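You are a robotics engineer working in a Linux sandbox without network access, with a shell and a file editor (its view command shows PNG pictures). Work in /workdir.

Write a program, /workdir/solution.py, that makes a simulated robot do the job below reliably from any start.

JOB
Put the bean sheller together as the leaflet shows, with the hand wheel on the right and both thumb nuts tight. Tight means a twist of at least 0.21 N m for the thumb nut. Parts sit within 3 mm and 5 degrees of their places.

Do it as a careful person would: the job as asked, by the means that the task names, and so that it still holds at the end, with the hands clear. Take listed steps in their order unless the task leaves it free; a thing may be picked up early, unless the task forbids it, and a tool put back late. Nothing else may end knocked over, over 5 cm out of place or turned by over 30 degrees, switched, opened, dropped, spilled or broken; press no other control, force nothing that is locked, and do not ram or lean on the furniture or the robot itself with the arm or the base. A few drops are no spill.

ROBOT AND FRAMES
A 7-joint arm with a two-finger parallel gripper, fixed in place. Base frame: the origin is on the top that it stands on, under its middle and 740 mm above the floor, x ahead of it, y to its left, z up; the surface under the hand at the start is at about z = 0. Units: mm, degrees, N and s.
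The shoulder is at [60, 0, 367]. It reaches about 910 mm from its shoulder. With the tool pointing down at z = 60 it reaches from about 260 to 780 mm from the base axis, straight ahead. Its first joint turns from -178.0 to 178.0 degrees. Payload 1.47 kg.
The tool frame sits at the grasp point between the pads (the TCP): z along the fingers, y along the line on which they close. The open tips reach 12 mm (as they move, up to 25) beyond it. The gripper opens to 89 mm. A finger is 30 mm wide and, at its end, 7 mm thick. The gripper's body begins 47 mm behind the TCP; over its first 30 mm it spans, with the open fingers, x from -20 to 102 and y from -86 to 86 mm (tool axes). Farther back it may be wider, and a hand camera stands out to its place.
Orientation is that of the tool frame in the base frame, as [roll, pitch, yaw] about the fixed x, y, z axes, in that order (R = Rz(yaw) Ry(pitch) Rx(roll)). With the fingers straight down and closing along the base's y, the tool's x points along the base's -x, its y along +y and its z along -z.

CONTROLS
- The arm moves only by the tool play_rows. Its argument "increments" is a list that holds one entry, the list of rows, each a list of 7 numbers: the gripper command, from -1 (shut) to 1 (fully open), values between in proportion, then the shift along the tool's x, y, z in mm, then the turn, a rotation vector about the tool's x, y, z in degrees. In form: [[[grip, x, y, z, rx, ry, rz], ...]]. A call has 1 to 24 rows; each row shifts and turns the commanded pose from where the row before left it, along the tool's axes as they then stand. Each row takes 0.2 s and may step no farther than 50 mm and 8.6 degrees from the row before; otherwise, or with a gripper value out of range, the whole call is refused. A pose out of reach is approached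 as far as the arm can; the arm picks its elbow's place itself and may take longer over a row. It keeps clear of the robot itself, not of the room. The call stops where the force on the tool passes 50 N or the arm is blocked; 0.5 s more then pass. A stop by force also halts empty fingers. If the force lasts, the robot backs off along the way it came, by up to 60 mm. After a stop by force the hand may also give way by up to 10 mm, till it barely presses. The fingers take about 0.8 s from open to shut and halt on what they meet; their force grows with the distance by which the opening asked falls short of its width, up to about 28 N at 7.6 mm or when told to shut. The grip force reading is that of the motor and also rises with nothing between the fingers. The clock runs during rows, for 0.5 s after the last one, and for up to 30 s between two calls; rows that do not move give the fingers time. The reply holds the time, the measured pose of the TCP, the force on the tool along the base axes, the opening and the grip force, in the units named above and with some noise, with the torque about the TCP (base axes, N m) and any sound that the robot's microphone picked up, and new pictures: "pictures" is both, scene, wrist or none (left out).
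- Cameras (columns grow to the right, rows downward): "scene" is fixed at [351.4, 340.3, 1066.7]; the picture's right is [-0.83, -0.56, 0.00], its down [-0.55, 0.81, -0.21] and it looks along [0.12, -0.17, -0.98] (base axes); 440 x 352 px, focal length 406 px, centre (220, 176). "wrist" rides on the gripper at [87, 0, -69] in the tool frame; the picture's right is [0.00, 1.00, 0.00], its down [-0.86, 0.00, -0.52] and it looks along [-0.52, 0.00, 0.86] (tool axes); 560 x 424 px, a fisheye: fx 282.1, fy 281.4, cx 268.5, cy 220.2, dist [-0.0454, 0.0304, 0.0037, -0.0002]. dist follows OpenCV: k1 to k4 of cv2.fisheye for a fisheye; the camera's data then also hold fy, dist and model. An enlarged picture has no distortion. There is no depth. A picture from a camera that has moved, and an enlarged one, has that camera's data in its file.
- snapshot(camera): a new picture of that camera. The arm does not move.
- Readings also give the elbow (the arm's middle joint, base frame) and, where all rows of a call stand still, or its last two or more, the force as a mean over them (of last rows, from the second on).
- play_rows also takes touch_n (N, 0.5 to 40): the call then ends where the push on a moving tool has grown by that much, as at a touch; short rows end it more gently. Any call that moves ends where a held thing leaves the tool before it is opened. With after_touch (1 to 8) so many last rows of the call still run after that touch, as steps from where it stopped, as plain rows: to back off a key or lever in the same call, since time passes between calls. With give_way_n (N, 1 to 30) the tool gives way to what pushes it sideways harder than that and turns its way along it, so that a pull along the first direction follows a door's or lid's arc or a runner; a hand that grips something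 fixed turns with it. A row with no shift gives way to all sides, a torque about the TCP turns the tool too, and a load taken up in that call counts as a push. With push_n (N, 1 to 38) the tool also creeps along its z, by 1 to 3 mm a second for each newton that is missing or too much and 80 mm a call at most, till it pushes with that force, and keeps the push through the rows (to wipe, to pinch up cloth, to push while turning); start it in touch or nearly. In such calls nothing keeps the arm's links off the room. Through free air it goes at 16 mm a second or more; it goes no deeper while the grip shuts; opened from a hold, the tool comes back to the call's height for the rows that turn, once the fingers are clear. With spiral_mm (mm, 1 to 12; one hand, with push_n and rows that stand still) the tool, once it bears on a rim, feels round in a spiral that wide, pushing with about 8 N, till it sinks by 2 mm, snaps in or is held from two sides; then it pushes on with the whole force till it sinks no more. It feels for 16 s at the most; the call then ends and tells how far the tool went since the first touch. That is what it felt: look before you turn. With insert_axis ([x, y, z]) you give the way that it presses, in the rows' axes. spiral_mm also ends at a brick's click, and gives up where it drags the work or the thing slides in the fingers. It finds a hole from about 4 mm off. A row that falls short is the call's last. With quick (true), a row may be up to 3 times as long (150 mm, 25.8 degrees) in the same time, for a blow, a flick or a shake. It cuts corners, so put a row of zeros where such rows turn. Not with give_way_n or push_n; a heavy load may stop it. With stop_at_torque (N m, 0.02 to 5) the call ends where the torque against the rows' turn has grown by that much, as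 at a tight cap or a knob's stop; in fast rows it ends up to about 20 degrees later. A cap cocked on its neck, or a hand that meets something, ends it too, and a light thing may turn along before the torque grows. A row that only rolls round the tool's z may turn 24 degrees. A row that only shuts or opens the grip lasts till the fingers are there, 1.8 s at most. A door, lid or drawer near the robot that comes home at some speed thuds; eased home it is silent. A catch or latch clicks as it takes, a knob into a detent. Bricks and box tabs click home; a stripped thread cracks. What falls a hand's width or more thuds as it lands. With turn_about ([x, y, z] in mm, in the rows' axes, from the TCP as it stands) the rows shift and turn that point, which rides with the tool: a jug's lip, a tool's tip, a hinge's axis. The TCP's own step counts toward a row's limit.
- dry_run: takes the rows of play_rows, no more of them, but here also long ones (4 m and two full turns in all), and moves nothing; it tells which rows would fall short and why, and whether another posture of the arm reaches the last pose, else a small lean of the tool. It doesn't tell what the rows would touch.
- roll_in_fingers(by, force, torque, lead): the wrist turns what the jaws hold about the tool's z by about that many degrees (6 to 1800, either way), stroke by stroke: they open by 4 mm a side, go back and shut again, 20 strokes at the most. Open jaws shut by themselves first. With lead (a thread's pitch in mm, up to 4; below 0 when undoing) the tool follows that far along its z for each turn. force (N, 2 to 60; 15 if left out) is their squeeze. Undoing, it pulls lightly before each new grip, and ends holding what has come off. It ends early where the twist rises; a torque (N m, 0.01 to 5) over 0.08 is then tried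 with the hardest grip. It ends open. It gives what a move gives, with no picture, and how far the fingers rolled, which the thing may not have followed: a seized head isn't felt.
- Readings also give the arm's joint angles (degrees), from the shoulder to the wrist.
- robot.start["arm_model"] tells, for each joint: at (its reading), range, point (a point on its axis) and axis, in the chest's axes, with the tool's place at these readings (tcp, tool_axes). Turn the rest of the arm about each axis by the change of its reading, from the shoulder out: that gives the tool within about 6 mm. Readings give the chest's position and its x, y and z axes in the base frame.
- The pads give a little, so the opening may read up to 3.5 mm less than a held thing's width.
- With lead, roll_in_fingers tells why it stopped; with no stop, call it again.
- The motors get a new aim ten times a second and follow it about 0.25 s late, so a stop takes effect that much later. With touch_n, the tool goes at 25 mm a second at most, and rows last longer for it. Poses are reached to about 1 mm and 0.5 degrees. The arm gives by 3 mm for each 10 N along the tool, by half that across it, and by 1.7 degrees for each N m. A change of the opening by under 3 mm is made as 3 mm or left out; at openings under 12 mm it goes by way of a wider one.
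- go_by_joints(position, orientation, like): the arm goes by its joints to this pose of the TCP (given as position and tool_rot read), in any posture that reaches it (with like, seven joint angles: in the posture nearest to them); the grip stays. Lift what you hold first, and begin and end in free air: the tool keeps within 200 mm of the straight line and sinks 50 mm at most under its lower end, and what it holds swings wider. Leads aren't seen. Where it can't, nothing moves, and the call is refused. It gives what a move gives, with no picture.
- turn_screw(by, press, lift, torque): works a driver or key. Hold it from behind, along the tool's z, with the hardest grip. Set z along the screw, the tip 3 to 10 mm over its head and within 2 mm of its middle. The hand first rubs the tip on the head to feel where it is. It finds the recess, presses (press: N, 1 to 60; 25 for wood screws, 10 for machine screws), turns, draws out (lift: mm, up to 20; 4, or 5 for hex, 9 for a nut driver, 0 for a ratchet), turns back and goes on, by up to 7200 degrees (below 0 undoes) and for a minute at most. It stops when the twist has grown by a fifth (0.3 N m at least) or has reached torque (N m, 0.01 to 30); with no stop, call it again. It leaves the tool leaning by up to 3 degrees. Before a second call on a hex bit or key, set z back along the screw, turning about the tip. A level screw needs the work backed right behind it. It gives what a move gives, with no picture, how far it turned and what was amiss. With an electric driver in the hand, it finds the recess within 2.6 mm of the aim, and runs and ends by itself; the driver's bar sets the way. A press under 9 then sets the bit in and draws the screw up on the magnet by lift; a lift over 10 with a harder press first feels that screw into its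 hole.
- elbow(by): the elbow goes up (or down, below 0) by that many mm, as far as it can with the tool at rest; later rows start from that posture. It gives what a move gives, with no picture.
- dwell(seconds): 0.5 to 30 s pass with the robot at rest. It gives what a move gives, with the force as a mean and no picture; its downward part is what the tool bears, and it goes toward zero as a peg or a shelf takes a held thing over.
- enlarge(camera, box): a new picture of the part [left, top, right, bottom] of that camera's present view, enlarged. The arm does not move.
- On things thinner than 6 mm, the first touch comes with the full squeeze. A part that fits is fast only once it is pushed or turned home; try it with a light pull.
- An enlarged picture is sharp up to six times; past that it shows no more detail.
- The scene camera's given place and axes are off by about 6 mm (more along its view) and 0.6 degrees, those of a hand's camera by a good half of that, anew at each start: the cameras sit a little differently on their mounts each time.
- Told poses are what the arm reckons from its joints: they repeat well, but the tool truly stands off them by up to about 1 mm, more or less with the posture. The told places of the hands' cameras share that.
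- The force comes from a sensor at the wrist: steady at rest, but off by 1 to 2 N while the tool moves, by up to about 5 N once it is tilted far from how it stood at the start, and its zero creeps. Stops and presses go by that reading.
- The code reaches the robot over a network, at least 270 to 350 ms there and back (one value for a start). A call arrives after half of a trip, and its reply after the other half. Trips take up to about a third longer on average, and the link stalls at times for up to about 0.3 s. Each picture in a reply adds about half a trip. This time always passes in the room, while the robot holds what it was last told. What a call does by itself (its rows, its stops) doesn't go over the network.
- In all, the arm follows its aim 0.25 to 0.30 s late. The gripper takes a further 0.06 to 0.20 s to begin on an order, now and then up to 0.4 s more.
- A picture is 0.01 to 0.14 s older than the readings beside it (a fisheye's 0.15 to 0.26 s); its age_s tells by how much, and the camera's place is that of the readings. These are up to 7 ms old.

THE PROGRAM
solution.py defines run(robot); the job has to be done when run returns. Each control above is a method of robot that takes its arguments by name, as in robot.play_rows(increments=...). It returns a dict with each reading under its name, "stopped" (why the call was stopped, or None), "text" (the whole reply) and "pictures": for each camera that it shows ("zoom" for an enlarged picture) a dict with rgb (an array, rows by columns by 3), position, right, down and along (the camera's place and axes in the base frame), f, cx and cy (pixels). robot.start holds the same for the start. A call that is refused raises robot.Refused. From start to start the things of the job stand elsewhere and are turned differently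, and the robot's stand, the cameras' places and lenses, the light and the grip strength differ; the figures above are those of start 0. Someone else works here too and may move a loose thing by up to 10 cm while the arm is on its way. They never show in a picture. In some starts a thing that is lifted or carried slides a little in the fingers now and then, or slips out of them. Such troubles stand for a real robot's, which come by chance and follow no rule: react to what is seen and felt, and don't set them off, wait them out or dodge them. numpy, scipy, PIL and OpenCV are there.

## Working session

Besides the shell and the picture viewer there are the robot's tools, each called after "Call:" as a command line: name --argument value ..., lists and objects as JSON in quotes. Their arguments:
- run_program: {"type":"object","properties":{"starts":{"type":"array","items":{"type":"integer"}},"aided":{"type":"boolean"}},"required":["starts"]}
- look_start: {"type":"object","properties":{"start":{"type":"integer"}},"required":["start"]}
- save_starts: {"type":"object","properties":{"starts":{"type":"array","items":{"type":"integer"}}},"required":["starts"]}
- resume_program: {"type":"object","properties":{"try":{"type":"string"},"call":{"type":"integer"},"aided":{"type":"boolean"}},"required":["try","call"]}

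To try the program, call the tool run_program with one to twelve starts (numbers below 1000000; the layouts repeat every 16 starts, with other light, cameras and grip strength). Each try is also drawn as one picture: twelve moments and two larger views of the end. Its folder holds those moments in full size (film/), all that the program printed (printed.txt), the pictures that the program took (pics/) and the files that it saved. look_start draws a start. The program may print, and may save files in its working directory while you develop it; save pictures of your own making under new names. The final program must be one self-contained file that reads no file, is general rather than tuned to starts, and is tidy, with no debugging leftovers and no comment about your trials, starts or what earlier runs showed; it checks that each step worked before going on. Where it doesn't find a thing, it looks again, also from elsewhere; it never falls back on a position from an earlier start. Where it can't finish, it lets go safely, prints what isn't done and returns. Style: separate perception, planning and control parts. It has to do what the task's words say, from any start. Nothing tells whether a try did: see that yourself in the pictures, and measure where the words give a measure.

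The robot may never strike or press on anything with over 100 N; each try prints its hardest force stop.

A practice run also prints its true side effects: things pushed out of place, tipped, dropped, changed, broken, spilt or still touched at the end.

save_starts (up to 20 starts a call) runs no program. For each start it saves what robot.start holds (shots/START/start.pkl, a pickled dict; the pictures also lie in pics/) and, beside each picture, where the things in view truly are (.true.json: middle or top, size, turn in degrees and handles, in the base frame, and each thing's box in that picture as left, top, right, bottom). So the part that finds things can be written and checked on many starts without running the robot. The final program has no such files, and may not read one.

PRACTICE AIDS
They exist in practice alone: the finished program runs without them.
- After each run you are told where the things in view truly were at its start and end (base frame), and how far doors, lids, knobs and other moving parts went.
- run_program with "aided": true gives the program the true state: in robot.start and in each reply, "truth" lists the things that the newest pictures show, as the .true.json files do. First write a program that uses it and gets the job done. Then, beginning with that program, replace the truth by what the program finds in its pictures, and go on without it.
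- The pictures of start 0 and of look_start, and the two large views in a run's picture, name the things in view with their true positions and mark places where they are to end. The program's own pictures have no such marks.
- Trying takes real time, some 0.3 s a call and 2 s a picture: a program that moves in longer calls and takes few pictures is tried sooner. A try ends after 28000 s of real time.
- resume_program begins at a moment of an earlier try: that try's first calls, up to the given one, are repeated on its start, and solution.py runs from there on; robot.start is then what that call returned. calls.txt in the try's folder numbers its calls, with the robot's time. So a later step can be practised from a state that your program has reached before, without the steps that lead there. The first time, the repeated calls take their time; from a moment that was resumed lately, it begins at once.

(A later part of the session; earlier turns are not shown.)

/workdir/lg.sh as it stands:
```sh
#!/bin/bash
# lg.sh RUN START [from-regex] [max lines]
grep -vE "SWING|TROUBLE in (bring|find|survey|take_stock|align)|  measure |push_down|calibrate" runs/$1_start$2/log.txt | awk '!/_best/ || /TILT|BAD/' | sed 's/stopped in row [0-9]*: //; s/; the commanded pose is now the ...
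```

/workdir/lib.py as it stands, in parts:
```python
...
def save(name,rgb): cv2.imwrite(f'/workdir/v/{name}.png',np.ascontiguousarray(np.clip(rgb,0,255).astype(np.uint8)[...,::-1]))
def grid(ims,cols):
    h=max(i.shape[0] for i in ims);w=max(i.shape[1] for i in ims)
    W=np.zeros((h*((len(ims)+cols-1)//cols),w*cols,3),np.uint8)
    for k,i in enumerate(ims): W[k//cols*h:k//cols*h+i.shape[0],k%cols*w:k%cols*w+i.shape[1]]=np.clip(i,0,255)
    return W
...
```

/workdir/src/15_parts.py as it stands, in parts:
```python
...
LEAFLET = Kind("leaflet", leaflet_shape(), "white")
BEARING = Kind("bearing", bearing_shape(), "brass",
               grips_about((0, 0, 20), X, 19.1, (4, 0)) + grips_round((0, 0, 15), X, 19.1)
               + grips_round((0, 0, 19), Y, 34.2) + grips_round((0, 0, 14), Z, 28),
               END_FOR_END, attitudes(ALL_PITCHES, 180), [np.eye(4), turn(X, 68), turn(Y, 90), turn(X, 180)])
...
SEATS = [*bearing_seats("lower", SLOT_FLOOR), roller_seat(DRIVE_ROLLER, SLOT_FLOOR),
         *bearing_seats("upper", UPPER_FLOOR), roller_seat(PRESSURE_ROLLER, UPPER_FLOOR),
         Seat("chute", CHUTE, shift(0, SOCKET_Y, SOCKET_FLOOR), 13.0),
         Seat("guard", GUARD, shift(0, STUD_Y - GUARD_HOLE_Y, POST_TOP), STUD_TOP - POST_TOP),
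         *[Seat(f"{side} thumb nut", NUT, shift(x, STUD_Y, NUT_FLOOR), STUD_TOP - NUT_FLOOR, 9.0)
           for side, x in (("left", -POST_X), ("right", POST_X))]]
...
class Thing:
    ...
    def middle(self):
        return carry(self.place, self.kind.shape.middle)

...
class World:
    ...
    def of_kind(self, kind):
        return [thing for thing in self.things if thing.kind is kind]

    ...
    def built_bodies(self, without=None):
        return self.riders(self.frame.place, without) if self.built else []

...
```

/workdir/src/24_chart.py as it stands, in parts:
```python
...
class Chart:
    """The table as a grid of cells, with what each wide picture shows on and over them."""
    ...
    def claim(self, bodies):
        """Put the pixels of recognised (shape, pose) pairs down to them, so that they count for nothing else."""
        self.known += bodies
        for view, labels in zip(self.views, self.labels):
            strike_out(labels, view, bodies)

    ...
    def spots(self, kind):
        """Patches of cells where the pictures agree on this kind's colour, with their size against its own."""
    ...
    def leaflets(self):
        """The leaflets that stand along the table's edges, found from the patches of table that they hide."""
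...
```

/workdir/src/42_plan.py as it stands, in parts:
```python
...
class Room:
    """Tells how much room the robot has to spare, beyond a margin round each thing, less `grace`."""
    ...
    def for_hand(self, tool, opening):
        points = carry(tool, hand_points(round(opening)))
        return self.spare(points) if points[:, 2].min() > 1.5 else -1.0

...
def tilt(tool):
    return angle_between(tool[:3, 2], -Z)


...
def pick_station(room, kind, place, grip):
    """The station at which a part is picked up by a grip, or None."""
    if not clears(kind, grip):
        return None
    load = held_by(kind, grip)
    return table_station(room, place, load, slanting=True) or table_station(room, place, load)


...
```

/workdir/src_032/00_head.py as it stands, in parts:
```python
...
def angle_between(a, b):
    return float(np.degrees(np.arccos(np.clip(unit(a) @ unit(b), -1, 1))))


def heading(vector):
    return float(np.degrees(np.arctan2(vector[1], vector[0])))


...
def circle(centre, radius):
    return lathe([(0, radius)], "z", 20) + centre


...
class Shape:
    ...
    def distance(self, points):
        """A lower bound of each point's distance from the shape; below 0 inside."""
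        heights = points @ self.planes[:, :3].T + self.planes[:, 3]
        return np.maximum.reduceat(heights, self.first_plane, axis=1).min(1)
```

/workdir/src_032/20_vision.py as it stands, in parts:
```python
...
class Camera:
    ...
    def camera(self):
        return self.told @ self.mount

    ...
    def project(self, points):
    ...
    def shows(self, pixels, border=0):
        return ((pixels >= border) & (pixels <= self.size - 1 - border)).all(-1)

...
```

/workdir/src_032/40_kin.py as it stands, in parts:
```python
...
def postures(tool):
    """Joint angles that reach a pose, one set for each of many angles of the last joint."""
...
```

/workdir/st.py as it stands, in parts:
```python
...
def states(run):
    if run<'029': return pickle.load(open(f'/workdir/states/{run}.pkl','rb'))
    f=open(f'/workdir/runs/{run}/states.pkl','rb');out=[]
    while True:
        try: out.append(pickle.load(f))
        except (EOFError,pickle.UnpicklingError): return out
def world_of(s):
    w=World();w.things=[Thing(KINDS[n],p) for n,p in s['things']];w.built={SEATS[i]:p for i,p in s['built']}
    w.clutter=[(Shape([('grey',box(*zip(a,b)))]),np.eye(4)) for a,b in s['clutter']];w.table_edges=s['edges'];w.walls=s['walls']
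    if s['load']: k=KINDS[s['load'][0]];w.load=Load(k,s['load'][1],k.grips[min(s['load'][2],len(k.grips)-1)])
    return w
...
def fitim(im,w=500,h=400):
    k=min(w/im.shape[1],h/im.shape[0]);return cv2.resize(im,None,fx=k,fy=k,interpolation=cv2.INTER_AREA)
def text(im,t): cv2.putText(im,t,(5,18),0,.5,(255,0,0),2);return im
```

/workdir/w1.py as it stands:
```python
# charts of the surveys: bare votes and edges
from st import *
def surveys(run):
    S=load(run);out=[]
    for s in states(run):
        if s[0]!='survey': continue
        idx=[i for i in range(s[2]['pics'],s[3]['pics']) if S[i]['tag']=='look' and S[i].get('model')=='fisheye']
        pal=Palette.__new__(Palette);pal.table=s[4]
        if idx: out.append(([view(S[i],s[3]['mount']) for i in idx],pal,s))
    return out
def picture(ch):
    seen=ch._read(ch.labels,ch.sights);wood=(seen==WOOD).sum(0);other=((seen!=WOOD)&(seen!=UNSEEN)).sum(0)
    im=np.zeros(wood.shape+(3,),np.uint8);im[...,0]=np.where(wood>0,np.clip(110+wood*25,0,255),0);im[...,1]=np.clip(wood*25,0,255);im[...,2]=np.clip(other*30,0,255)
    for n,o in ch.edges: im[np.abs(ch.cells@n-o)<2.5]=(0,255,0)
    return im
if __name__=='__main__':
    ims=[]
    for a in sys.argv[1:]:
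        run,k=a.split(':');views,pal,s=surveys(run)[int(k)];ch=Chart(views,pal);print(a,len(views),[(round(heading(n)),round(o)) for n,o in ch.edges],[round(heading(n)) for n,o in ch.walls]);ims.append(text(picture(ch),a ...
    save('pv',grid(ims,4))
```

Call:
run_program --starts '[205,208,210,211,212,213,214,215]' --aided true

```text
start 205: the program ran to its end; ended at 1138 s after 743 calls; force stops 0; side effects: none; picture: runs/035_start205/film.png
truly, at the start (base frame, mm): sheller frame middle [271.0, 201.0, 63.0], turned -99.0 degrees; roller bearing middle [394.0, 140.0, 14.0], turned 54.0 degrees; roller bearing middle [307.0, 612.0, 14.0], turned 151.0 degrees; roller bearing middle [349.0, 466.0, 14.0], turned -72.0 degrees; roller bearing middle [432.0, 531.0, 14.0], turned -54.0 degrees; drive roller middle [198.0, -102.0, 36.0], turned -97.0 degrees; pressure roller middle [270.0, -103.0, 36.0], turned -97.0 degrees; feed chute middle [407.0, 397.0, 37.0], turned -62.0 degrees; finger guard middle [206.0, 473.0, 18.0], turned 59.0 degrees; thumb nut middle [346.0, 49.0, 9.0], turned 27.0 degrees; thumb nut middle [402.0, -28.0, 9.0], turned 70.0 degrees; sheller leaflet middle [585.0, 166.0, 133.0], turned -91.0 degrees
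truly, at the end (base frame, mm): sheller frame middle [271.0, 200.0, 63.0], turned -99.0 degrees; drive roller middle [280.0, 191.0, 63.0], turned -99.0 degrees; feed chute middle [241.0, 206.0, 51.0], turned -99.0 degrees; finger guard middle [284.0, 199.0, 119.0], turned -99.0 degrees; thumb nut middle [290.0, 137.0, 122.0], turned 82.0 degrees; thumb nut middle [310.0, 255.0, 122.0], turned -79.0 degrees; sheller leaflet middle [585.0, 166.0, 133.0], turned -91.0 degrees; roller rest middle [235.0, -99.0, 20.0], turned -97.0 degrees
The bean sheller is assembled and both thumb nuts are tight.

start 208: the program ran to its end; ended at 1278 s after 824 calls; force stops 0; side effects: none; picture: runs/035_start208/film.png
truly, at the start (base frame, mm): sheller frame middle [534.0, 58.0, 63.0], turned -47.0 degrees; roller bearing middle [695.0, 324.0, 14.0], turned 43.0 degrees; roller bearing middle [589.0, 334.0, 14.0], turned -30.0 degrees; roller bearing middle [429.0, 160.0, 14.0], turned 96.0 degrees; roller bearing middle [665.0, 284.0, 14.0], turned 123.0 degrees; drive roller middle [317.0, -58.0, 36.0], turned -162.0 degrees; pressure roller middle [347.0, -124.0, 36.0], turned -162.0 degrees; feed chute middle [572.0, 457.0, 37.0], turned 125.0 degrees; finger guard middle [822.0, 234.0, 18.0], turned -138.0 degrees; thumb nut middle [524.0, -281.0, 9.0], turned -11.0 degrees; thumb nut middle [483.0, -226.0, 9.0], turned -27.0 degrees
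truly, at the end (base frame, mm): sheller frame middle [534.0, 58.0, 63.0], turned -47.0 degrees; roller bearing middle [500.0, 109.0, 86.0], turned 133.0 degrees; roller bearing middle [500.0, 109.0, 58.0], turned 133.0 degrees; drive roller middle [547.0, 59.0, 63.0], turned -47.0 degrees; feed chute middle [512.0, 38.0, 51.0], turned 133.0 degrees; finger guard middle [544.0, 66.0, 119.0], turned -47.0 degrees; thumb nut middle [596.0, 34.0, 122.0], turned -125.0 degrees; thumb nut middle [515.0, 122.0, 122.0], turned 47.0 degrees; sheller leaflet middle [703.0, -79.0, 133.0], turned -133.0 degrees; roller rest middle [335.0, -89.0, 20.0], turned -162.0 degrees
right lower bearing: the fingers missed the bearing
The bean sheller is assembled and both thumb nuts are tight.

start 210: the program ran to its end; ended at 1197 s after 751 calls; force stops 1, the hardest at 64 N; side effects: none; picture: runs/035_start210/film.png
truly, at the start (base frame, mm): sheller frame middle [279.0, 112.0, 63.0], turned -100.0 degrees; roller bearing middle [408.0, 93.0, 14.0], turned -55.0 degrees; roller bearing middle [395.0, 438.0, 14.0], turned -95.0 degrees; roller bearing middle [204.0, 363.0, 14.0], turned -37.0 degrees; roller bearing middle [409.0, 32.0, 14.0], turned -173.0 degrees; drive roller middle [190.0, -127.0, 36.0], turned -77.0 degrees; pressure roller middle [258.0, -103.0, 36.0], turned -77.0 degrees; feed chute middle [355.0, 346.0, 37.0], turned 125.0 degrees; finger guard middle [86.0, 397.0, 18.0], turned -38.0 degrees; thumb nut middle [426.0, -45.0, 9.0], turned 127.0 degrees; thumb nut middle [437.0, -231.0, 9.0], turned 154.0 degrees; sheller leaflet middle [567.0, 133.0, 133.0], turned -90.0 degrees; roller rest middle [223.0, -111.0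, 20.0], turned -77.0 degrees
truly, at the end (base frame, mm): sheller frame middle [279.0, 112.0, 63.0], turned -100.0 degrees; drive roller middle [288.0, 102.0, 63.0], turned -99.0 degrees; feed chute middle [250.0, 117.0, 51.0], turned 80.0 degrees; finger guard middle [291.0, 109.0, 119.0], turned -99.0 degrees; thumb nut middle [298.0, 48.0, 122.0], turned -128.0 degrees; thumb nut middle [318.0, 166.0, 122.0], turned -12.0 degrees; roller rest middle [223.0, -111.0, 20.0], turned -77.0 degrees; sheller leaflet middle [567.0, 133.0, 133.0], turned -90.0 degrees
The bean sheller is assembled and both thumb nuts are tight.

start 211: the program ran to its end; ended at 1367 s after 887 calls; force stops 0; side effects: none; picture: runs/035_start211/film.png
truly, at the start (base frame, mm): sheller frame middle [289.0, -175.0, 63.0], turned -96.0 degrees; roller bearing middle [548.0, 129.0, 14.0], turned -4.0 degrees; roller bearing middle [401.0, 79.0, 14.0], turned -133.0 degrees; roller bearing middle [412.0, 235.0, 14.0], turned -138.0 degrees; roller bearing middle [424.0, 163.0, 14.0], turned -177.0 degrees; drive roller middle [183.0, -394.0, 36.0], turned -94.0 degrees; pressure roller middle [255.0, -391.0, 36.0], turned -94.0 degrees; feed chute middle [263.0, 148.0, 37.0], turned 51.0 degrees; finger guard middle [530.0, 258.0, 18.0], turned 53.0 degrees; thumb nut middle [413.0, -275.0, 9.0], turned -123.0 degrees; thumb nut middle [459.0, -442.0, 9.0], turned 2.0 degrees; sheller leaflet middle [576.0, -150.0, 133.0], turned -90.0 degrees; roller rest middle [219.0, -388.0, 20.0], turned -94.0 degrees
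truly, at the end (base frame, mm): sheller frame middle [289.0, -175.0, 63.0], turned -97.0 degrees; drive roller middle [298.0, -184.0, 63.0], turned -96.0 degrees; feed chute middle [260.0, -172.0, 51.0], turned 83.0 degrees; finger guard middle [302.0, -178.0, 119.0], turned -96.0 degrees; thumb nut middle [325.0, -119.0, 122.0], turned -52.0 degrees; thumb nut middle [312.0, -238.0, 122.0], turned -33.0 degrees; roller rest middle [219.0, -388.0, 20.0], turned -94.0 degrees; sheller leaflet middle [576.0, -150.0, 133.0], turned -90.0 degrees
right lower bearing: the bearing slipped out of the fingers
left thumb nut: the thumb nut slipped out of the fingers
The bean sheller is assembled and both thumb nuts are tight.

start 212: the program ran to its end; ended at 2883 s after 1740 calls; force stops 0; side effects: none; picture: runs/035_start212/film.png
truly, at the start (base frame, mm): sheller frame middle [507.0, 80.0, 63.0], turned -160.0 degrees; roller bearing middle [745.0, 120.0, 14.0], turned 107.0 degrees; roller bearing middle [636.0, 26.0, 14.0], turned -126.0 degrees; roller bearing middle [453.0, 200.0, 14.0], turned -29.0 degrees; roller bearing middle [543.0, 381.0, 14.0], turned -77.0 degrees; drive roller middle [251.0, 23.0, 22.0], turned 31.0 degrees; pressure roller middle [404.0, -124.0, 36.0], turned -138.0 degrees; feed chute middle [642.0, 297.0, 37.0], turned 175.0 degrees; finger guard middle [836.0, 271.0, 18.0], turned -62.0 degrees; thumb nut middle [535.0, -90.0, 9.0], turned -165.0 degrees; thumb nut middle [491.0, -218.0, 9.0], turned 114.0 degrees; roller rest middle [380.0, -97.0, 20.0], turned -138.0 degrees; sheller leaflet middle [723.0, -98.0, 133.0], turned -137.0 degrees
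truly, at the end (base frame, mm): sheller frame middle [508.0, 80.0, 63.0], turned -160.0 degrees; roller bearing middle [568.0, 91.0, 86.0], turned 20.0 degrees; roller bearing middle [568.0, 91.0, 58.0], turned -160.0 degrees; drive roller middle [503.0, 68.0, 63.0], turned -160.0 degrees; feed chute middle [498.0, 109.0, 51.0], turned -160.0 degrees; finger guard middle [513.0, 69.0, 119.0], turned -160.0 degrees; thumb nut middle [574.0, 73.0, 122.0], turned 159.0 degrees; thumb nut middle [461.0, 32.0, 122.0], turned -92.0 degrees; roller rest middle [380.0, -97.0, 20.0], turned -138.0 degrees; sheller leaflet middle [723.0, -98.0, 133.0], turned -137.0 degrees
left lower bearing: the bearing slipped out of the fingers
left lower bearing: the bearing slipped out of the fingers
left upper bearing: the bearing slipped out of the fingers
left upper bearing: the bearing slipped out of the fingers
chute: the chute slipped out of the fingers
chute: the chute does not go in
chute: the chute does not go in
chute: the chute slipped out of the fingers
The bean sheller is assembled and both thumb nuts are tight.

start 213: the program ran to its end; ended at 1461 s after 929 calls; force stops 1, the hardest at 50 N; side effects: none; picture: runs/035_start213/film.png
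truly, at the start (base frame, mm): sheller frame middle [291.0, 4.0, 63.0], turned 41.0 degrees; roller bearing middle [461.0, 26.0, 14.0], turned 88.0 degrees; roller bearing middle [591.0, -17.0, 14.0], turned 82.0 degrees; roller bearing middle [640.0, 245.0, 14.0], turned 71.0 degrees; roller bearing middle [486.0, 114.0, 14.0], turned 5.0 degrees; drive roller middle [127.0, -178.0, 21.0], turned -119.0 degrees; pressure roller middle [252.0, -222.0, 36.0], turned -130.0 degrees; feed chute middle [543.0, 226.0, 37.0], turned 62.0 degrees; finger guard middle [788.0, 12.0, 18.0], turned 110.0 degrees; thumb nut middle [382.0, -184.0, 9.0], turned 52.0 degrees; thumb nut middle [367.0, -357.0, 9.0], turned 8.0 degrees; sheller leaflet middle [600.0, -215.0, 133.0], turned -137.0 degrees; roller rest middle [225.0, -199.0, 20.0], turned -130.0 degrees
truly, at the end (base frame, mm): sheller frame middle [290.0, 4.0, 63.0], turned 41.0 degrees; roller bearing middle [239.0, -28.0, 58.0], turned 41.0 degrees; roller bearing middle [239.0, -28.0, 86.0], turned -139.0 degrees; roller bearing middle [329.0, 51.0, 58.0], turned 41.0 degrees; roller bearing middle [329.0, 51.0, 87.0], turned -139.0 degrees; drive roller middle [290.0, 17.0, 63.0], turned 41.0 degrees; pressure roller middle [283.0, 11.0, 91.0], turned 41.0 degrees; feed chute middle [310.0, -18.0, 51.0], turned 41.0 degrees; finger guard middle [283.0, 14.0, 119.0], turned 41.0 degrees; thumb nut middle [226.0, -13.0, 122.0], turned -82.0 degrees; thumb nut middle [316.0, 66.0, 122.0], turned 153.0 degrees; roller rest middle [225.0, -199.0, 20.0], turned -131.0 degrees; sheller leaflet middle [600.0, -215.0, 133.0], turned -137.0 degrees
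left upper bearing: the bearing slipped out of the fingers
The bean sheller is assembled and both thumb nuts are tight.

start 214: the program ran to its end; ended at 993 s after 556 calls; force stops 0; side effects: none; picture: runs/035_start214/film.png
truly, at the start (base frame, mm): sheller frame middle [289.0, -132.0, 63.0], turned 93.0 degrees; roller bearing middle [359.0, 305.0, 14.0], turned 40.0 degrees; roller bearing middle [396.0, 64.0, 14.0], turned -57.0 degrees; roller bearing middle [279.0, 25.0, 14.0], turned 108.0 degrees; roller bearing middle [200.0, 139.0, 14.0], turned -155.0 degrees; drive roller middle [185.0, -364.0, 36.0], turned -118.0 degrees; pressure roller middle [252.0, -391.0, 36.0], turned -118.0 degrees; feed chute middle [307.0, 211.0, 37.0], turned -5.0 degrees; finger guard middle [489.0, 257.0, 18.0], turned 73.0 degrees; thumb nut middle [398.0, -166.0, 9.0], turned 46.0 degrees; thumb nut middle [393.0, -417.0, 9.0], turned -147.0 degrees; sheller leaflet middle [565.0, -175.0, 133.0], turned -89.0 degrees
truly, at the end (base frame, mm): sheller frame middle [289.0, -132.0, 63.0], turned 93.0 degrees; roller bearing middle [282.0, -193.0, 86.0], turned -86.0 degrees; roller bearing middle [282.0, -192.0, 58.0], turned -87.0 degrees; roller bearing middle [275.0, -73.0, 58.0], turned 93.0 degrees; roller bearing middle [18.0, -502.0, 14.0], turned 92.0 degrees; drive roller middle [278.0, -124.0, 63.0], turned 93.0 degrees; pressure roller middle [252.0, -391.0, 36.0], turned -118.0 degrees; feed chute middle [307.0, 211.0, 37.0], turned -5.0 degrees; finger guard middle [489.0, 257.0, 18.0], turned 73.0 degrees; thumb nut middle [398.0, -166.0, 9.0], turned 46.0 degrees; thumb nut middle [393.0, -417.0, 9.0], turned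 -147.0 degrees
right upper bearing: the fingers missed the bearing
right upper bearing: no bearing is within reach
right upper bearing: no bearing is within reach
Not done: right upper bearing, pressure roller, chute, guard, left thumb nut, right thumb nut

start 215: the program ran to its end; ended at 1331 s after 852 calls; force stops 1, the hardest at 50 N; side effects: none; picture: runs/035_start215/film.png
truly, at the start (base frame, mm): sheller frame middle [451.0, 140.0, 63.0], turned 8.0 degrees; roller bearing middle [653.0, 212.0, 14.0], turned 165.0 degrees; roller bearing middle [624.0, 275.0, 14.0], turned 57.0 degrees; roller bearing middle [498.0, -19.0, 14.0], turned -123.0 degrees; roller bearing middle [502.0, 392.0, 14.0], turned 90.0 degrees; drive roller middle [253.0, -77.0, 36.0], turned -138.0 degrees; pressure roller middle [308.0, -125.0, 36.0], turned -138.0 degrees; feed chute middle [564.0, 315.0, 37.0], turned -179.0 degrees; finger guard middle [880.0, 162.0, 18.0], turned 175.0 degrees; thumb nut middle [382.0, -27.0, 9.0], turned -100.0 degrees; thumb nut middle [375.0, -152.0, 9.0], turned -75.0 degrees; sheller leaflet middle [657.0, -90.0, 133.0], turned -135.0 degrees; roller rest middle [283.0, -98.0, 20.0], turned -138.0 degrees
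truly, at the end (base frame, mm): sheller frame middle [451.0, 140.0, 63.0], turned 8.0 degrees; roller bearing middle [510.0, 158.0, 58.0], turned -172.0 degrees; drive roller middle [458.0, 152.0, 63.0], turned 8.0 degrees; pressure roller middle [450.0, 150.0, 91.0], turned 8.0 degrees; feed chute middle [455.0, 110.0, 51.0], turned -173.0 degrees; finger guard middle [449.0, 152.0, 119.0], turned 8.0 degrees; thumb nut middle [388.0, 162.0, 122.0], turned -160.0 degrees; thumb nut middle [507.0, 177.0, 122.0], turned 134.0 degrees; sheller leaflet middle [657.0, -90.0, 133.0], turned -135.0 degrees; roller rest middle [283.0, -98.0, 20.0], turned -138.0 degrees
right thumb nut: the fingers missed the thumb nut
The bean sheller is assembled and both thumb nuts are tight.
```

```bash
cd /workdir && grep -v "_best" runs/035_start214/log.txt | awk '/SEAT right upper/{f=1} f' | cut -c1-230 | head -30; echo; grep "pick \[" runs/035_start214/log.txt | cut -c1-150; echo; grep -B6 -A4 "force on" runs/035_start210/log.txt | cut -c1-240
```

```text
#348 p59 SEAT right upper bearing 496.5
#353 p60   measure bearing [ 1.8  0.6 -0.2  0.   0.   0.1] [0.87]
#356 p61   measure bearing [-0.3 -0.3  0.3  0.  -0.1 -0.3] [0.81]
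#360 p61   pick [199. 139.  14.] lean 0 tilt 7 cost 0.7 spare 12 w 34.2 34.1 [ 38. -32.   5. 172.   6.  47.  12.]
#362 p62   measure_load [-0.2 -0.2 -1.   0.3  0.4  0. ] [0.82]
#371 p62   put_down [  60. -461.   14.] lean 0 tilt 8
#375 p63   measure bearing [-0.2 -0.9 -0.1  0.1 -0.   0.3] [0.89]
#378 p64   measure bearing [-0.   0.3  0.2  0.1 -0.  -0.2] [0.84]
#382 p64  TROUBLE in pick the fingers missed the bearing
#382 p64  TROUBLE in bring the fingers missed the bearing
#411 p73   measure frame [-1.2 -0.1  0.3 -0.1 -0.1 -0.1] [0.81]
#412 p74   inspect [-0.6 -0.5  1.7 -0.4  1.6  0. ] 0.25 []
#459 p89    SWING [-51.   4.   0. 100.   0.  76.  90.] [-26.   4.  -0. 100.   0.  76.  90.] [-37.   4.  11. 100.  -1.  76.  90.] 2.4 2.8
#473 p94   measure frame [-1.  -0.3  0.2 -0.1 -0.1 -0. ] [0.82]
#474 p95   inspect [-0.8 -0.4  2.1 -0.1  1.5  0.3] 0.23 []
#490 p100   survey 790.4 lacking [] leaflets ['5 -1 0 -1 0'] frame -1 -1 0 0 0 kept 6 clutter 72 12 walls [(-180, -682), (-90, -435)]
#490 p100  TROUBLE in bring no bearing is within reach
#519 p109   measure frame [-1.   0.   0.2 -0.1 -0.  -0.1] [0.81]
#520 p110   inspect [ 0.5 -1.3 -1.  -1.6 -0.3 -0.2] 0.25 []
#554 p121   survey 959.4 lacking [] leaflets ['1 -1 1 -0 0'] frame -2 -0 0 0 0 kept 6 clutter 73 15 walls [(-180, -682), (-90, -435)]
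#554 p121  TROUBLE in bring no bearing is within reach
#556 p121 END 992.7 cpu 207 MB 377

#96 p26   pick [395.  64.  14.] lean 0 tilt 0 cost 0.0 spare 25 w 19.1 18.7 [ 11.  -9.  -0. 154.   0.  35. -22.]
#181 p35   pick [278.  25.  14.] lean 0 tilt 10 cost 0.2 spare 25 w 19.1 18.7 [ 12. -21.  -4. 164.  -4.  48.  -6.]
#253 p44   pick [ 184. -364.   37.] lean 0 tilt 0 cost 0.3 spare 17 w 27.1 26.8 [ -69.   -1.   -4.  144.    0.   37. -134.]
#288 p52   pick [358. 305.  14.] lean 0 tilt 0 cost 0.1 spare 15 w 19.1 18.7 [ 46.   6.  -0. 137.   0.  37. -85.]
#360 p61   pick [199. 139.  14.] lean 0 tilt 7 cost 0.7 spare 12 w 34.2 34.1 [ 38. -32.   5. 172.   6.  47.  12.]

#416 p70   push_down -0.7 [-5. -0. 17.] 18.9
#416 p70   push_down -0.7 [-5. -0. 17.] 18.9
#417 p70   slide_in True aside 0.5 4.8:11 5.6:12 6.1:14 7.5:17/-2 8.5:18/0 9.8:18/1 11.2:17/-0
#421 p71   measure frame [-0.1 -0.3  0.1 -0.1 -0.   0.1] [0.74]
#422 p72   inspect [ 0.   1.1 13.7  0.4  0.6  0. ] 0.81 [(99.0, 1)]
#433 p72   sink_to [-0.1  0.1 -1.5] 8
#440 p72    STOP play_rows stopped in row 6: the force on the tool passed its limit at 64 N (the readings are from after the stop); the c [0.1, 0.6, 0.5] [279.4, 51.6, 125.6] 13.6
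#440 p72   push_down 2.0 [-0.  1.  0.] 13.6
#444 p72   press_home
#446 p73   measure frame [-0.3  0.1  0.  -0.  -0.   0. ] [0.73]
#447 p74   inspect [-0.2  0.4  0.  -0.3  0.3  0.3] 0.85 [(86.0, 0)]
```

View /workdir/runs/035_start214/film.png

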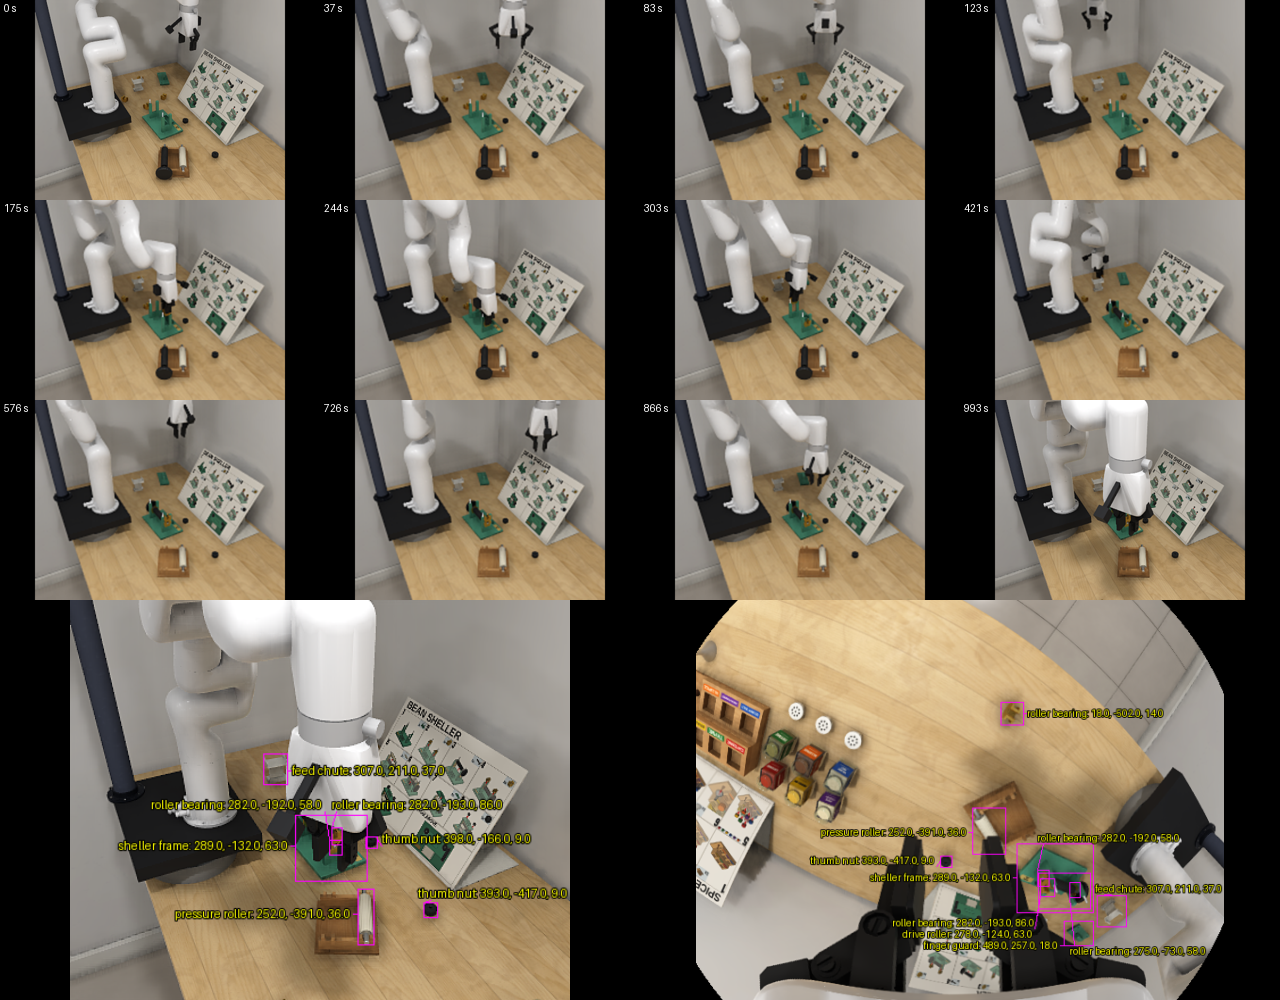

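```bash
cd /workdir && for s in runs/034_start206 runs/035_*; do echo $s $(tail -1 $s/log.txt) $(stat -c %y $s/log.txt | cut -c12-19) $(stat -c %y $s/film.png | cut -c12-19); done; cat > p9.py <<'E'
from st import *
S=states('035_start214')
for name,arg,b,a,r in [s for s in S if s[0]=='bring'][-2:]:
    w=world_of(b);seat=SEATS[arg]
    print([(t.kind.name,t.middle.round()) for t in w.things])
    print([(round(heading(n)),round(o)) for n,o in w.table_edges],[(round(heading(n)),round(o)) for n,o in w.walls])
    for th in w.of_kind(seat.kind):
        room=Room(w,th);print(th.middle,angle_between(th.place[:3,2],Z),[(s.low.round(),s.high.round()) for s,_ in w.clutter if s.distance(th.middle[None])[0]<90])
        for g in BEARING.grips[8:12]:
            tool=th.place@g.tool;print(round(tilt(tool)),room.for_hand(tool,g.opening),len(postures(tool)),bool(pick_station(room,BEARING,th.place,g)))
E
python3 p9.py; grep "_best" runs/035_start214/log.txt | tail -22 | cut -c1-150
```

```text
runs/034_start206 #2077 p623 END 4539.8 cpu 1421 MB 534 08:02:13 00:00:00
runs/035_start205 #743 p120 END 1137.9 cpu 48 MB 455 10:40:21 00:00:00
runs/035_start208 #824 p136 END 1278.3 cpu 60 MB 404 10:45:36 00:00:00
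runs/035_start210 #751 p118 END 1196.7 cpu 46 MB 399 10:43:08 00:00:00
runs/035_start211 #887 p152 END 1367.0 cpu 79 MB 403 10:46:44 00:00:00
runs/035_start212 #1740 p301 END 2882.4 cpu 295 MB 481 11:23:24 00:00:00
runs/035_start213 #928 p137 END 1461.1 cpu 61 MB 398 10:49:39 00:00:00
runs/035_start214 #556 p121 END 992.7 cpu 207 MB 377 10:32:41 00:00:00
runs/035_start215 #852 p139 END 1330.4 cpu 62 MB 393 10:45:56 00:00:00
[('leaflet', array([ 570., -176.,  133.])), ('frame', array([ 288., -133.,   63.])), ('guard', array([489., 257.,  18.])), ('pressure roller', array([ 252., -391.,   36.])), ('roller rest', array([ 220., -374.,   20.])), ('thumb nut', array([ 397., -166.,    9.])), ('thumb nut', array([ 392., -417.,    9.])), ('chute', array([306., 212.,  37.])), ('bearing', array([ 262., -955.,   15.]))]
[(0, -121), (90, -1000), (-180, -682), (-90, -435)] [(-180, -682), (-90, -435)]
[ 261.78 -955.08   15.28] 134.60930930510116 [(array([ 212., -912.,    0.]), array([ 224., -896.,   20.])), (array([ 208., -900.,    0.]), array([ 224., -876.,   40.])), (array([ 220., -912.,    0.]), array([ 244., -896.,   20.])), (array([ 220., -900.,    0.]), array([ 244., -876.,   40.])), (array([ 288., -932.,    0.]), array([ 312., -896.,   40.])), (array([ 292., -900.,    0.]), array([ 312., -888.,   40.])), (array([ 320., -876.,    0.]), array([ 340., -864.,   20.])), (array([ 320., -868.,    0.]), array([ 340., -836.,   20.]))]
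134 -1.0 0 False
134 -1.0 0 False
135 -1.0 0 False
135 -1.0 0 False
[('leaflet', array([ 566., -176.,  133.])), ('frame', array([ 287., -132.,   63.])), ('guard', array([489., 257.,  18.])), ('pressure roller', array([ 252., -391.,   36.])), ('roller rest', array([ 220., -374.,   20.])), ('thumb nut', array([ 397., -166.,    9.])), ('thumb nut', array([ 392., -417.,    9.])), ('chute', array([306., 212.,  37.])), ('bearing', array([ 260., -954.,   16.]))]
[(0, -120), (90, -1000), (-180, -682), (-90, -435)] [(-180, -682), (-90, -435)]
[ 259.77 -954.29   16.08] 86.55063091057409 [(array([ 208., -916.,    0.]), array([ 224., -896.,   20.])), (array([ 208., -900.,    0.]), array([ 224., -876.,   40.])), (array([ 220., -916.,    0.]), array([ 244., -896.,   20.])), (array([ 220., -900.,    0.]), array([ 244., -876.,   40.])), (array([ 292., -940.,    0.]), array([ 308., -928.,  280.])), (array([ 288., -932.,    0.]), array([ 320., -896.,   60.])), (array([ 288., -900.,    0.]), array([ 316., -864.,   80.])), (array([ 284., -868.,    0.]), array([ 320., -832.,  100.])), (array([ 316., -944.,    0.]), array([ 348., -928.,   20.])), (array([ 316., -932.,    0.]), array([ 348., -908.,   40.])), (array([ 316., -896.,    0.]), array([ 344., -864.,   60.])), (array([ 316., -868.,    0.]), array([ 352., -832.,  120.]))]
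80 -1.0 0 False
80 -1.0 0 False
87 -1.0 0 False
87 -1.0 0 False
#61 p17   _best roller rest 1 [ 220. -374.   20.] 0.62 0.79 0.73 t0 -> t0 -0 -0 0 0 0
#65 p18   _best bearing 1 [277.  26.  14.] 0.71 0.91 0.67 t0 -> t0 -2 1 0 0 0
#68 p19   _best bearing 1 [395.  64.  14.] 0.69 0.90 0.70 t0 -> t0 -1 0 0 -0 0
#71 p20   _best bearing 1 [198. 139.  14.] 0.74 0.95 0.72 t0 | 0.74 0.95 0.72 t0 -> t0 -2 -0 0 -0 0
#74 p21   _best bearing 1 [358. 305.  14.] 0.86 0.93 0.61 t0 -> t0 -1 -0 0 0 0
#78 p22   _best thumb nut 1 [ 397. -166.    9.] 0.81 0.90 0.64 t0 -> t0 -1 -0 0 -0 0
#81 p23   _best thumb nut 1 [ 392. -417.    9.] 0.81 0.89 0.56 t0 -> t0 -1 0 0 -0 0
#85 p24   _best chute 1 [306. 212.  37.] 0.63 0.98 0.86 t0 -> t0 -1 1 0 -0 0
#408 p72   _best frame 1 [ 287. -131.   62.] 0.80 0.71 0.67 t0 | 0.46 0.66 0.59 t0 -> t0 -2 1 0 0 0
#422 p77   _best bearing 3 [ 257. -945.   26.]  -> None
#428 p79   _best bearing 2 [ 259. -949.   20.] 0.46 0.72 0.48 t135 | 0.37 0.72 0.56 t118 -> None
#434 p81   _best bearing 2 [ 262. -963.    8.] 0.38 0.74 0.51 t81 | 0.44 0.71 0.48 t135 | 0.38 0.75 0.50 t99 -> None
#440 p83   _best bearing 2 [ 261. -925.   44.] 0.36 0.56 0.62 t127 | 0.38 0.54 0.42 t135 | 0.35 0.17 0.24 t68 -> None
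#449 p86   _best bearing 3 [ 297. -862.   41.]  -> None
#470 p93   _best frame 1 [ 287. -132.   62.] 0.80 0.71 0.67 t0 | 0.48 0.66 0.60 t0 -> t0 -2 0 0 0 0
#484 p98   _best bearing 3 [ 259. -949.   21.]  -> None
#490 p100   _best bearing 2 [ 260. -955.   16.] 0.40 0.73 0.54 t112 | 0.38 0.77 0.50 t86 | 0.39 0.73 0.51 t120 -> t135 244 -453 1 -2 135 BAD
#516 p108   _best frame 1 [ 288. -131.   62.] 0.79 0.72 0.67 t0 | 0.45 0.66 0.60 t0 -> t0 -1 1 0 0 0
#530 p113   _best bearing 3 [ 259. -774.  173.] 0.38 0.55 0.48 t134 -> None
#536 p115   _best bearing 2 [ 259. -955.   16.] 0.41 0.72 0.51 t113 | 0.37 0.73 0.52 t118 | 0.38 0.77 0.47 t87 -> t87 242 -452 2 -1 87 BAD
#545 p118   _best bearing 3 [ 296. -860.   43.]  -> None
#554 p121   _best bearing 3 [ 354. -997.   14.] 0.36 0.15 0.23 t68 -> None
```

```bash
cd /workdir && cat > w5.py <<'E'
from w1 import *
run=sys.argv[1];k=int(sys.argv[2])
views,pal,s=surveys(run)[k];views=views[:int(sys.argv[4])];w=world_of(s[3]);kind=SEATS[s[1]].kind
ch=Chart(views,pal);ch.claim([l.body for l in ch.leaflets()]);print([(round(heading(n)),round(o)) for n,o in ch.edges],[l[1][:3,3].round() for l in ch.known])
ch.claim([t.body for t in w.things if t.kind is not kind and t.kind is not LEAFLET]+w.built_bodies())
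print([(c.mean(0).round().tolist(),round(z,2)) for c,z in ch.spots(kind)])
COL=np.array([(200,160,110),(0,200,0),(255,255,0),(140,60,0),(0,0,0),(255,255,255),(255,0,255),(60,60,160)],np.uint8)
target=np.array(eval(sys.argv[3]),float);ims=[]
for i,(v,l) in enumerate(zip(views,ch.labels)):
    u=v.project(target);way=target-v.camera[:3,3]
    print(i,v.camera[:3,3].round(),u.round(),round(np.linalg.norm(way[:2])/-way[2],2),l[tuple(u.round().astype(int)[::-1])] if v.shows(u) else None)
    if v.shows(u) and np.linalg.norm(way[:2])<-2*way[2]:
        im=v.rgb.copy();cv2.circle(im,tuple(u.round().astype(int)),22,(255,0,0),2);ims+=[text(fitim(im,400,300),str(i)),fitim(COL[l],400,300)]
save('pv',grid(ims,4))
E
python3 w5.py 035_start214 1 "[18,-502,14]" 9
```

```text
[(0, -121), (90, -1000), (-180, -682), (-90, -434)] [array([ 571., -176.,   -0.])]
[([279.0, -958.0, 10.0], np.float64(1.64)), ([309.0, -887.0, 10.0], np.float64(0.81)), ([389.0, -980.0, 22.0], np.float64(1.0)), ([270.0, -944.0, 22.0], np.float64(1.35)), ([290.0, -904.0, 22.0], np.float64(0.15)), ([300.0, -879.0, 22.0], np.float64(0.88)), ([21.0, -500.0, 22.0], np.float64(0.27)), ([382.0, -969.0, 36.0], np.float64(2.01)), ([265.0, -930.0, 36.0], np.float64(1.15)), ([297.0, -868.0, 36.0], np.float64(1.08)), ([22.0, -496.0, 36.0], np.float64(0.15)), ([286.0, -968.0, 55.0], np.float64(0.47)), ([366.0, -947.0, 55.0], np.float64(2.38)), ([257.0, -909.0, 55.0], np.float64(0.91)), ([297.0, -860.0, 55.0], np.float64(0.61)), ([273.0, -840.0, 55.0], np.float64(0.42))]
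0 [ -78. -366.  468.] [196. 136.] 0.37 2
1 [  83. -390.  468.] [209.  15.] 0.28 7
2 [ 240. -347.  468.] [283. -82.] 0.6 None
3 [ 364. -245.  468.] [ 389. -124.] 0.95 None
4 [437. -99. 467.] [ 489. -104.] 1.28 None
5 [444.  63. 469.] [557. -40.] 1.56 None
6 [385. 214. 468.] [591.  37.] 1.77 None
7 [ -94. -485.  468.] [268. 136.] 0.25 2
8 [ 115. -506.  468.] [289.  13.] 0.21 2
```

View /workdir/v/pv.png

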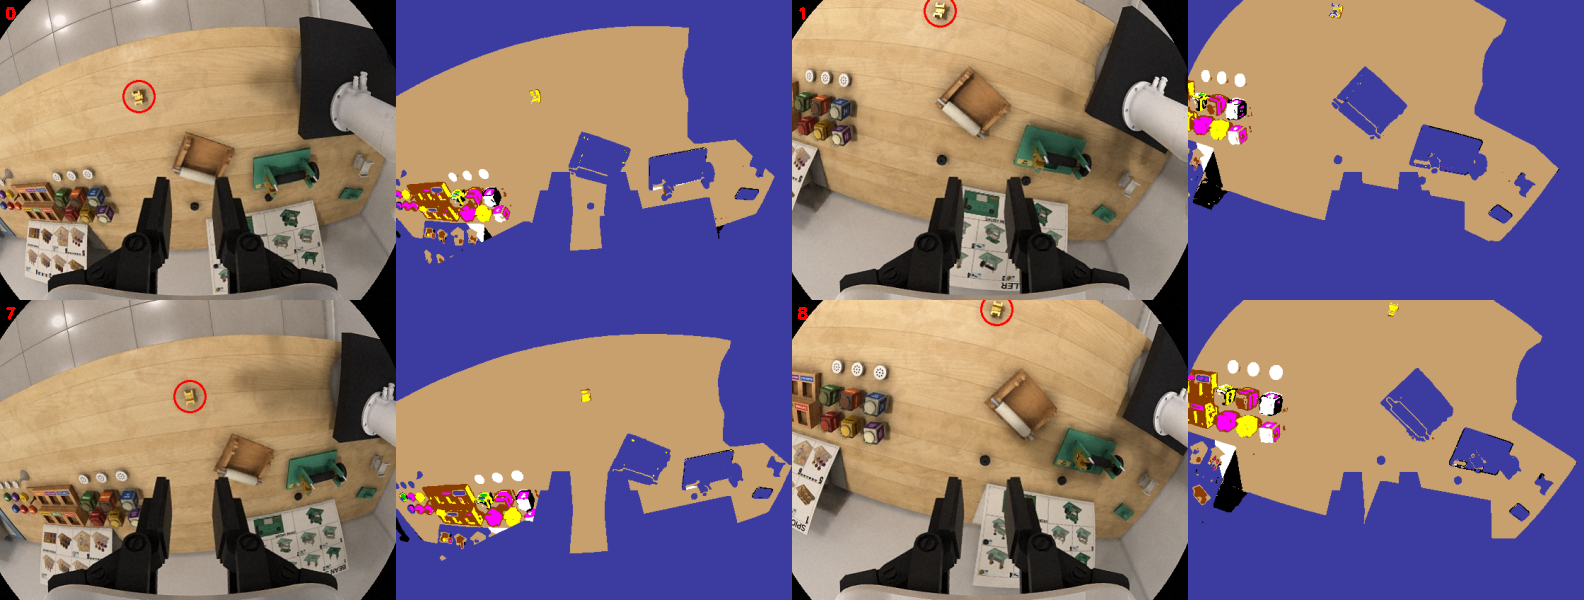

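```bash
cd /workdir && ./lg.sh 035 212 "SEAT left lower" 200 200 | grep -vE "measure_load|align|sink_to" | head -75
```

```text
#0 p-1 SEAT left lower bearing 0.0
#44 p12 _best frame 1 [500 78 62.] 0.72 0.95 0.65 t0 -> t0 -7 -2 0 -0 0 BAD
#60 p17 _best drive roller 1 [251 25 21.] 0.65 0.92 0.75 t8 -> t8 0 2 0 0 0 TILT {name: drive roller, centre: [251.0, 23.0, 22.0], size: [160.0, 64.0, 64.0], yaw: 31.0, tilt: 14, foot_top_z: [-27.0, 7
#121 p35 survey 227.0 lacking [] frame 1 1 0 -0 0 kept 0 clutter 110 183
#132 p37 pick [745 120 14.] lean 0 tilt 0 cost 0.0 spare 17 w 19.1 18.9 [10 57 0 55 0 68 -7.]
#137 p38 STOP go_by_joints the held thing left the tool [-0.2, -0.1, 0.2] [572.0, 92.0, 179.4] 0.0
#137 p38 SOUND thud
#176 p50 inspect [0.6 0.4 12.6 0.3 -4.6 0.3] 0.2 []
#185 p53 _best bearing 3 [673 145 9.] 0.68 0.94 0.69 t90 | 0.68 0.94 0.69 t90 | 0.68 0.94 0.69 t90 -> t90 1 0 -4 -17 90 TILT {name: roller bearing, centre: [672.0, 145.0, 10.0], size: [19.0, 34.0, 28.
#185 p53 survey 327.3 lacking [] frame 0 0 0 -0 0 kept 10 clutter 102 170
#196 p55 pick [543 382 14.] lean 0 tilt 0 cost 0.0 spare 25 w 19.1 18.9 [38 37 -0 89 -0 53 25.]
#200 p56 STOP go_by_joints the held thing left the tool [4.3, -7.1, -0.3] [581.7, 236.3, 180.9] 0.0
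#200 p56 SOUND thud
#239 p68 inspect [0.6 -1.9 33.7 -4.9 -2.8 -0.3] 0.18 []
#248 p71 survey 436.8 lacking [] frame 0 1 0 -0 0 kept 10 clutter 101 170
#259 p73 pick [454 201 14.] lean 0 tilt 0 cost 0.0 spare 25 w 19.1 18.9 [27 8 0 134 0 38 -33.]
#314 p78 slide_in True aside 0.0 5.1:5 5.1:10 5.5:12 6.0:13 6.5:16/2 7.4:17/2 8.3:18/4 9.4:19/-2 10.7:19/-5 12.6:19/0
#319 p80 inspect [0.1 0.3 0.2 -0.7 -0.3 0.1] 0.77 [(58.0, 0)]
#319 p80 SEAT right lower bearing 546.8
#330 p82 pick [572 294 14.] lean 0 tilt 0 cost 0.1 spare 12 w 19.1 18.9 [30 33 -0 97 0 50 43.]
#364 p86 slide_in False aside 0.0 4.5:5 4.5:10 4.5:13 4.5:18/3 4.6:20/0 4.8:25/3 4.6:27/2 4.7:28/4
#409 p88 slide_in True aside 0.2 4.3:6 5.1:8 6.0:9 7.1:11 8.0:12 9.0:13 10.5:13 11.7:13
#414 p90 inspect [-0.1 0.4 0.8 -0.6 -0.2 0.3] 0.81 [(58.0, 0)]
#414 p90 SEAT drive roller 681.0
#425 p92 pick [252 24 22.] lean 9 tilt 2 cost 1.3 spare 13 w 27.1 26.9 [7 -42 3 178 2 46 157.]
#453 p96 lower True [0 0.2 0.4 0.1 -0.1 -0.2] [0 0 0.] [8 21 1 142 12 9 -22.]
#458 p98 inspect [0 0.1 0.7 -0.5 0.4 -0.3] 0.64 [(63.0, 9)]
#458 p98 SEAT left upper bearing 746.2
#470 p100 STOP play_rows the held thing left the tool [0.1, -0.2, 0.1] [677.4, -4.8, 162.4] 0.0
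#470 p100 TROUBLE in pick the bearing slipped out of the fingers
#509 p112 inspect [1.2 0 6.2 -3.2 -3.5 -0.5] 0.33 []
#518 p115 _best bearing 3 [643 -12 10.] 0.73 0.94 0.60 t90 | 0.73 0.94 0.60 t90 | 0.73 0.94 0.60 t90 -> t90 1 0 -4 -39 90 TILT {name: roller bearing, centre: [642.0, -12.0, 10.0], size: [19.0, 34.0, 2
#518 p115 survey 850.5 lacking [] frame 0 1 0 -0 0 kept 7 clutter 100 170
#529 p117 pick [673 145 10.] lean 90 tilt 0 cost 0.2 spare 25 w 28 27.9 [13 41 -0 85 0 54 -121.]
#538 p118 put_down [356 353 10.] lean 90 tilt 0
#550 p120 pick [643 -12 10.] lean 90 tilt 7 cost 2.0 spare 5 w 28 27.9 [-6 37 3 91 5 57 -132.]
#560 p121 put_down [413 -296 10.] lean 90 tilt 7
#574 p123 pick [356 354 9.] lean 90 tilt 45 cost 4.5 spare 25 w 34.2 34.0 [88 40 -5 93 -31 80 143.]
#584 p124 put_down [343 283 14.] lean 0 tilt 43
#595 p126 pick [341 281 14.] lean 0 tilt 0 cost 0.1 spare 25 w 19.1 18.9 [45 2 -0 143 0 36 -90.]
#599 p127 STOP go_by_joints the held thing left the tool [1.1, -0.3, 0.0] [414.6, 248.5, 183.2] 0.0
#599 p127 SOUND thud
#638 p139 inspect [-1 -0.4 1.6 -4.4 4 -0.8] 0.33 []
#647 p142 _best bearing 3 [380 256 9.] 0.72 0.95 0.68 t90 | 0.72 0.95 0.68 t90 | 0.72 0.95 0.68 t90 -> t90 0 1 -4 -7 90 TILT {name: roller bearing, centre: [380.0, 255.0, 10.0], size: [19.0, 34.0, 28.
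#647 p142 survey 1126.3 lacking [] frame 0 1 0 -0 0 kept 7 clutter 99 163
#659 p144 pick [380 257 9.] lean 90 tilt 60 cost 6.6 spare 25 w 28 27.9 [68 48 -15 87 -18 99 152.]
#668 p145 put_down [437 264 10.] lean 90 tilt 60
#679 p147 pick [437 264 9.] lean 90 tilt 60 cost 6.5 spare 25 w 28 27.9 [58 52 -7 78 -28 101 149.]
#688 p148 put_down [437 264 10.] lean 90 tilt 60
#699 p150 pick [437 265 10.] lean 90 tilt 53 cost 5.1 spare 25 w 28 27.9 [58 45 -8 86 -25 93 149.]
#711 p151 put_down [437 264 10.] lean 90 tilt 52
#725 p153 pick [439 265 9.] lean 90 tilt 45 cost 5.8 spare 6 w 34.2 34.0 [-2 44 7 86 28 84 -143.]
#735 p154 put_down [343 283 14.] lean 0 tilt 38
#746 p156 pick [342 283 14.] lean 0 tilt 0 cost 0.1 spare 25 w 19.1 18.9 [45 2 -0 143 -0 36 90.]
#802 p161 slide_in True aside 0.0 4.6:7 4.8:9 4.8:14 5.0:15/0 5.3:18/4 5.4:20/-0 6.3:21/-4 6.8:24/-2 6.8:26/-2 7.5:27/-3 8.0:30/-2 9.2:30/-2 10.7:29/-3 12.4:29/-0
#807 p163 inspect [-0.1 0.4 0.1 -0.5 -0.4 0.5] 0.76 [(86.0, 0)]
#807 p163 SEAT right upper bearing 1439.5
#820 p165 pick [413 -294 10.] lean 90 tilt 52 cost 8.3 spare 6 w 28 27.9 [-69 32 37 162 20 -64 -19.]
#832 p166 put_down [407 200 17.] lean 68 tilt 44
#845 p168 pick [407 200 16.] lean 68 tilt 48 cost 6.6 spare 25 w 19.1 19.1 [81 20 -5 125 -41 70 148.]
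#905 p173 slide_in True aside 0.0 3.8:6 4.9:8 5.0:10 5.9:12 7.4:11 7.4:15/-6 8.5:16/-8 9.9:17/-8 10.9:17/-6 11.7:18/-5
#910 p175 inspect [0.4 0.5 17.2 -3.3 -5.4 -0.1] 0.64 []
#937 p175 STOP play_rows the held thing left the tool [0.4, 0.3, 0.6] [452.8, 51.0, 126.5] 13.2
#940 p175 press_home
#943 p177 inspect [0.3 0.3 1.5 -0.7 -1.5 0.3] 0.8 [(87.0, 2)]
#943 p177 SEAT pressure roller 1649.8
#954 p179 pick [405 -124 37.] lean 0 tilt 0 cost 0.2 spare 23 w 27.1 26.9 [-19 -3 -0 150 0 33 119.]
#972 p183 lower True [-0.5 -0.1 1.2 0.1 -0.1 -0.2] [0 0 2.] [9 20 -0 131 -0 29 -10.]
#977 p185 inspect [-0.8 -0.3 1.9 0.5 0.3 -0.1] 0.75 [(92.0, 9)]
#977 p185 SEAT chute 1698.8
#989 p187 STOP play_rows the held thing left the tool [0.6, 0.2, -0.6] [642.1, 298.3, 183.3] 0.0
#989 p187 TROUBLE in pick the chute slipped out of the fingers
#1027 p199 inspect [-2.1 -1.8 -1.9 -2.7 3.1 -0.5] 0.19 []
#1036 p202 survey 1797.7 lacking [] frame 0 0 -0 -0 0 kept 4 clutter 104 163
#1047 p204 pick [646 300 37.] lean 0 tilt 0 cost 0.0 spare 25 w 60.2 60.1 [27 44 0 72 0 64 -58.]
```

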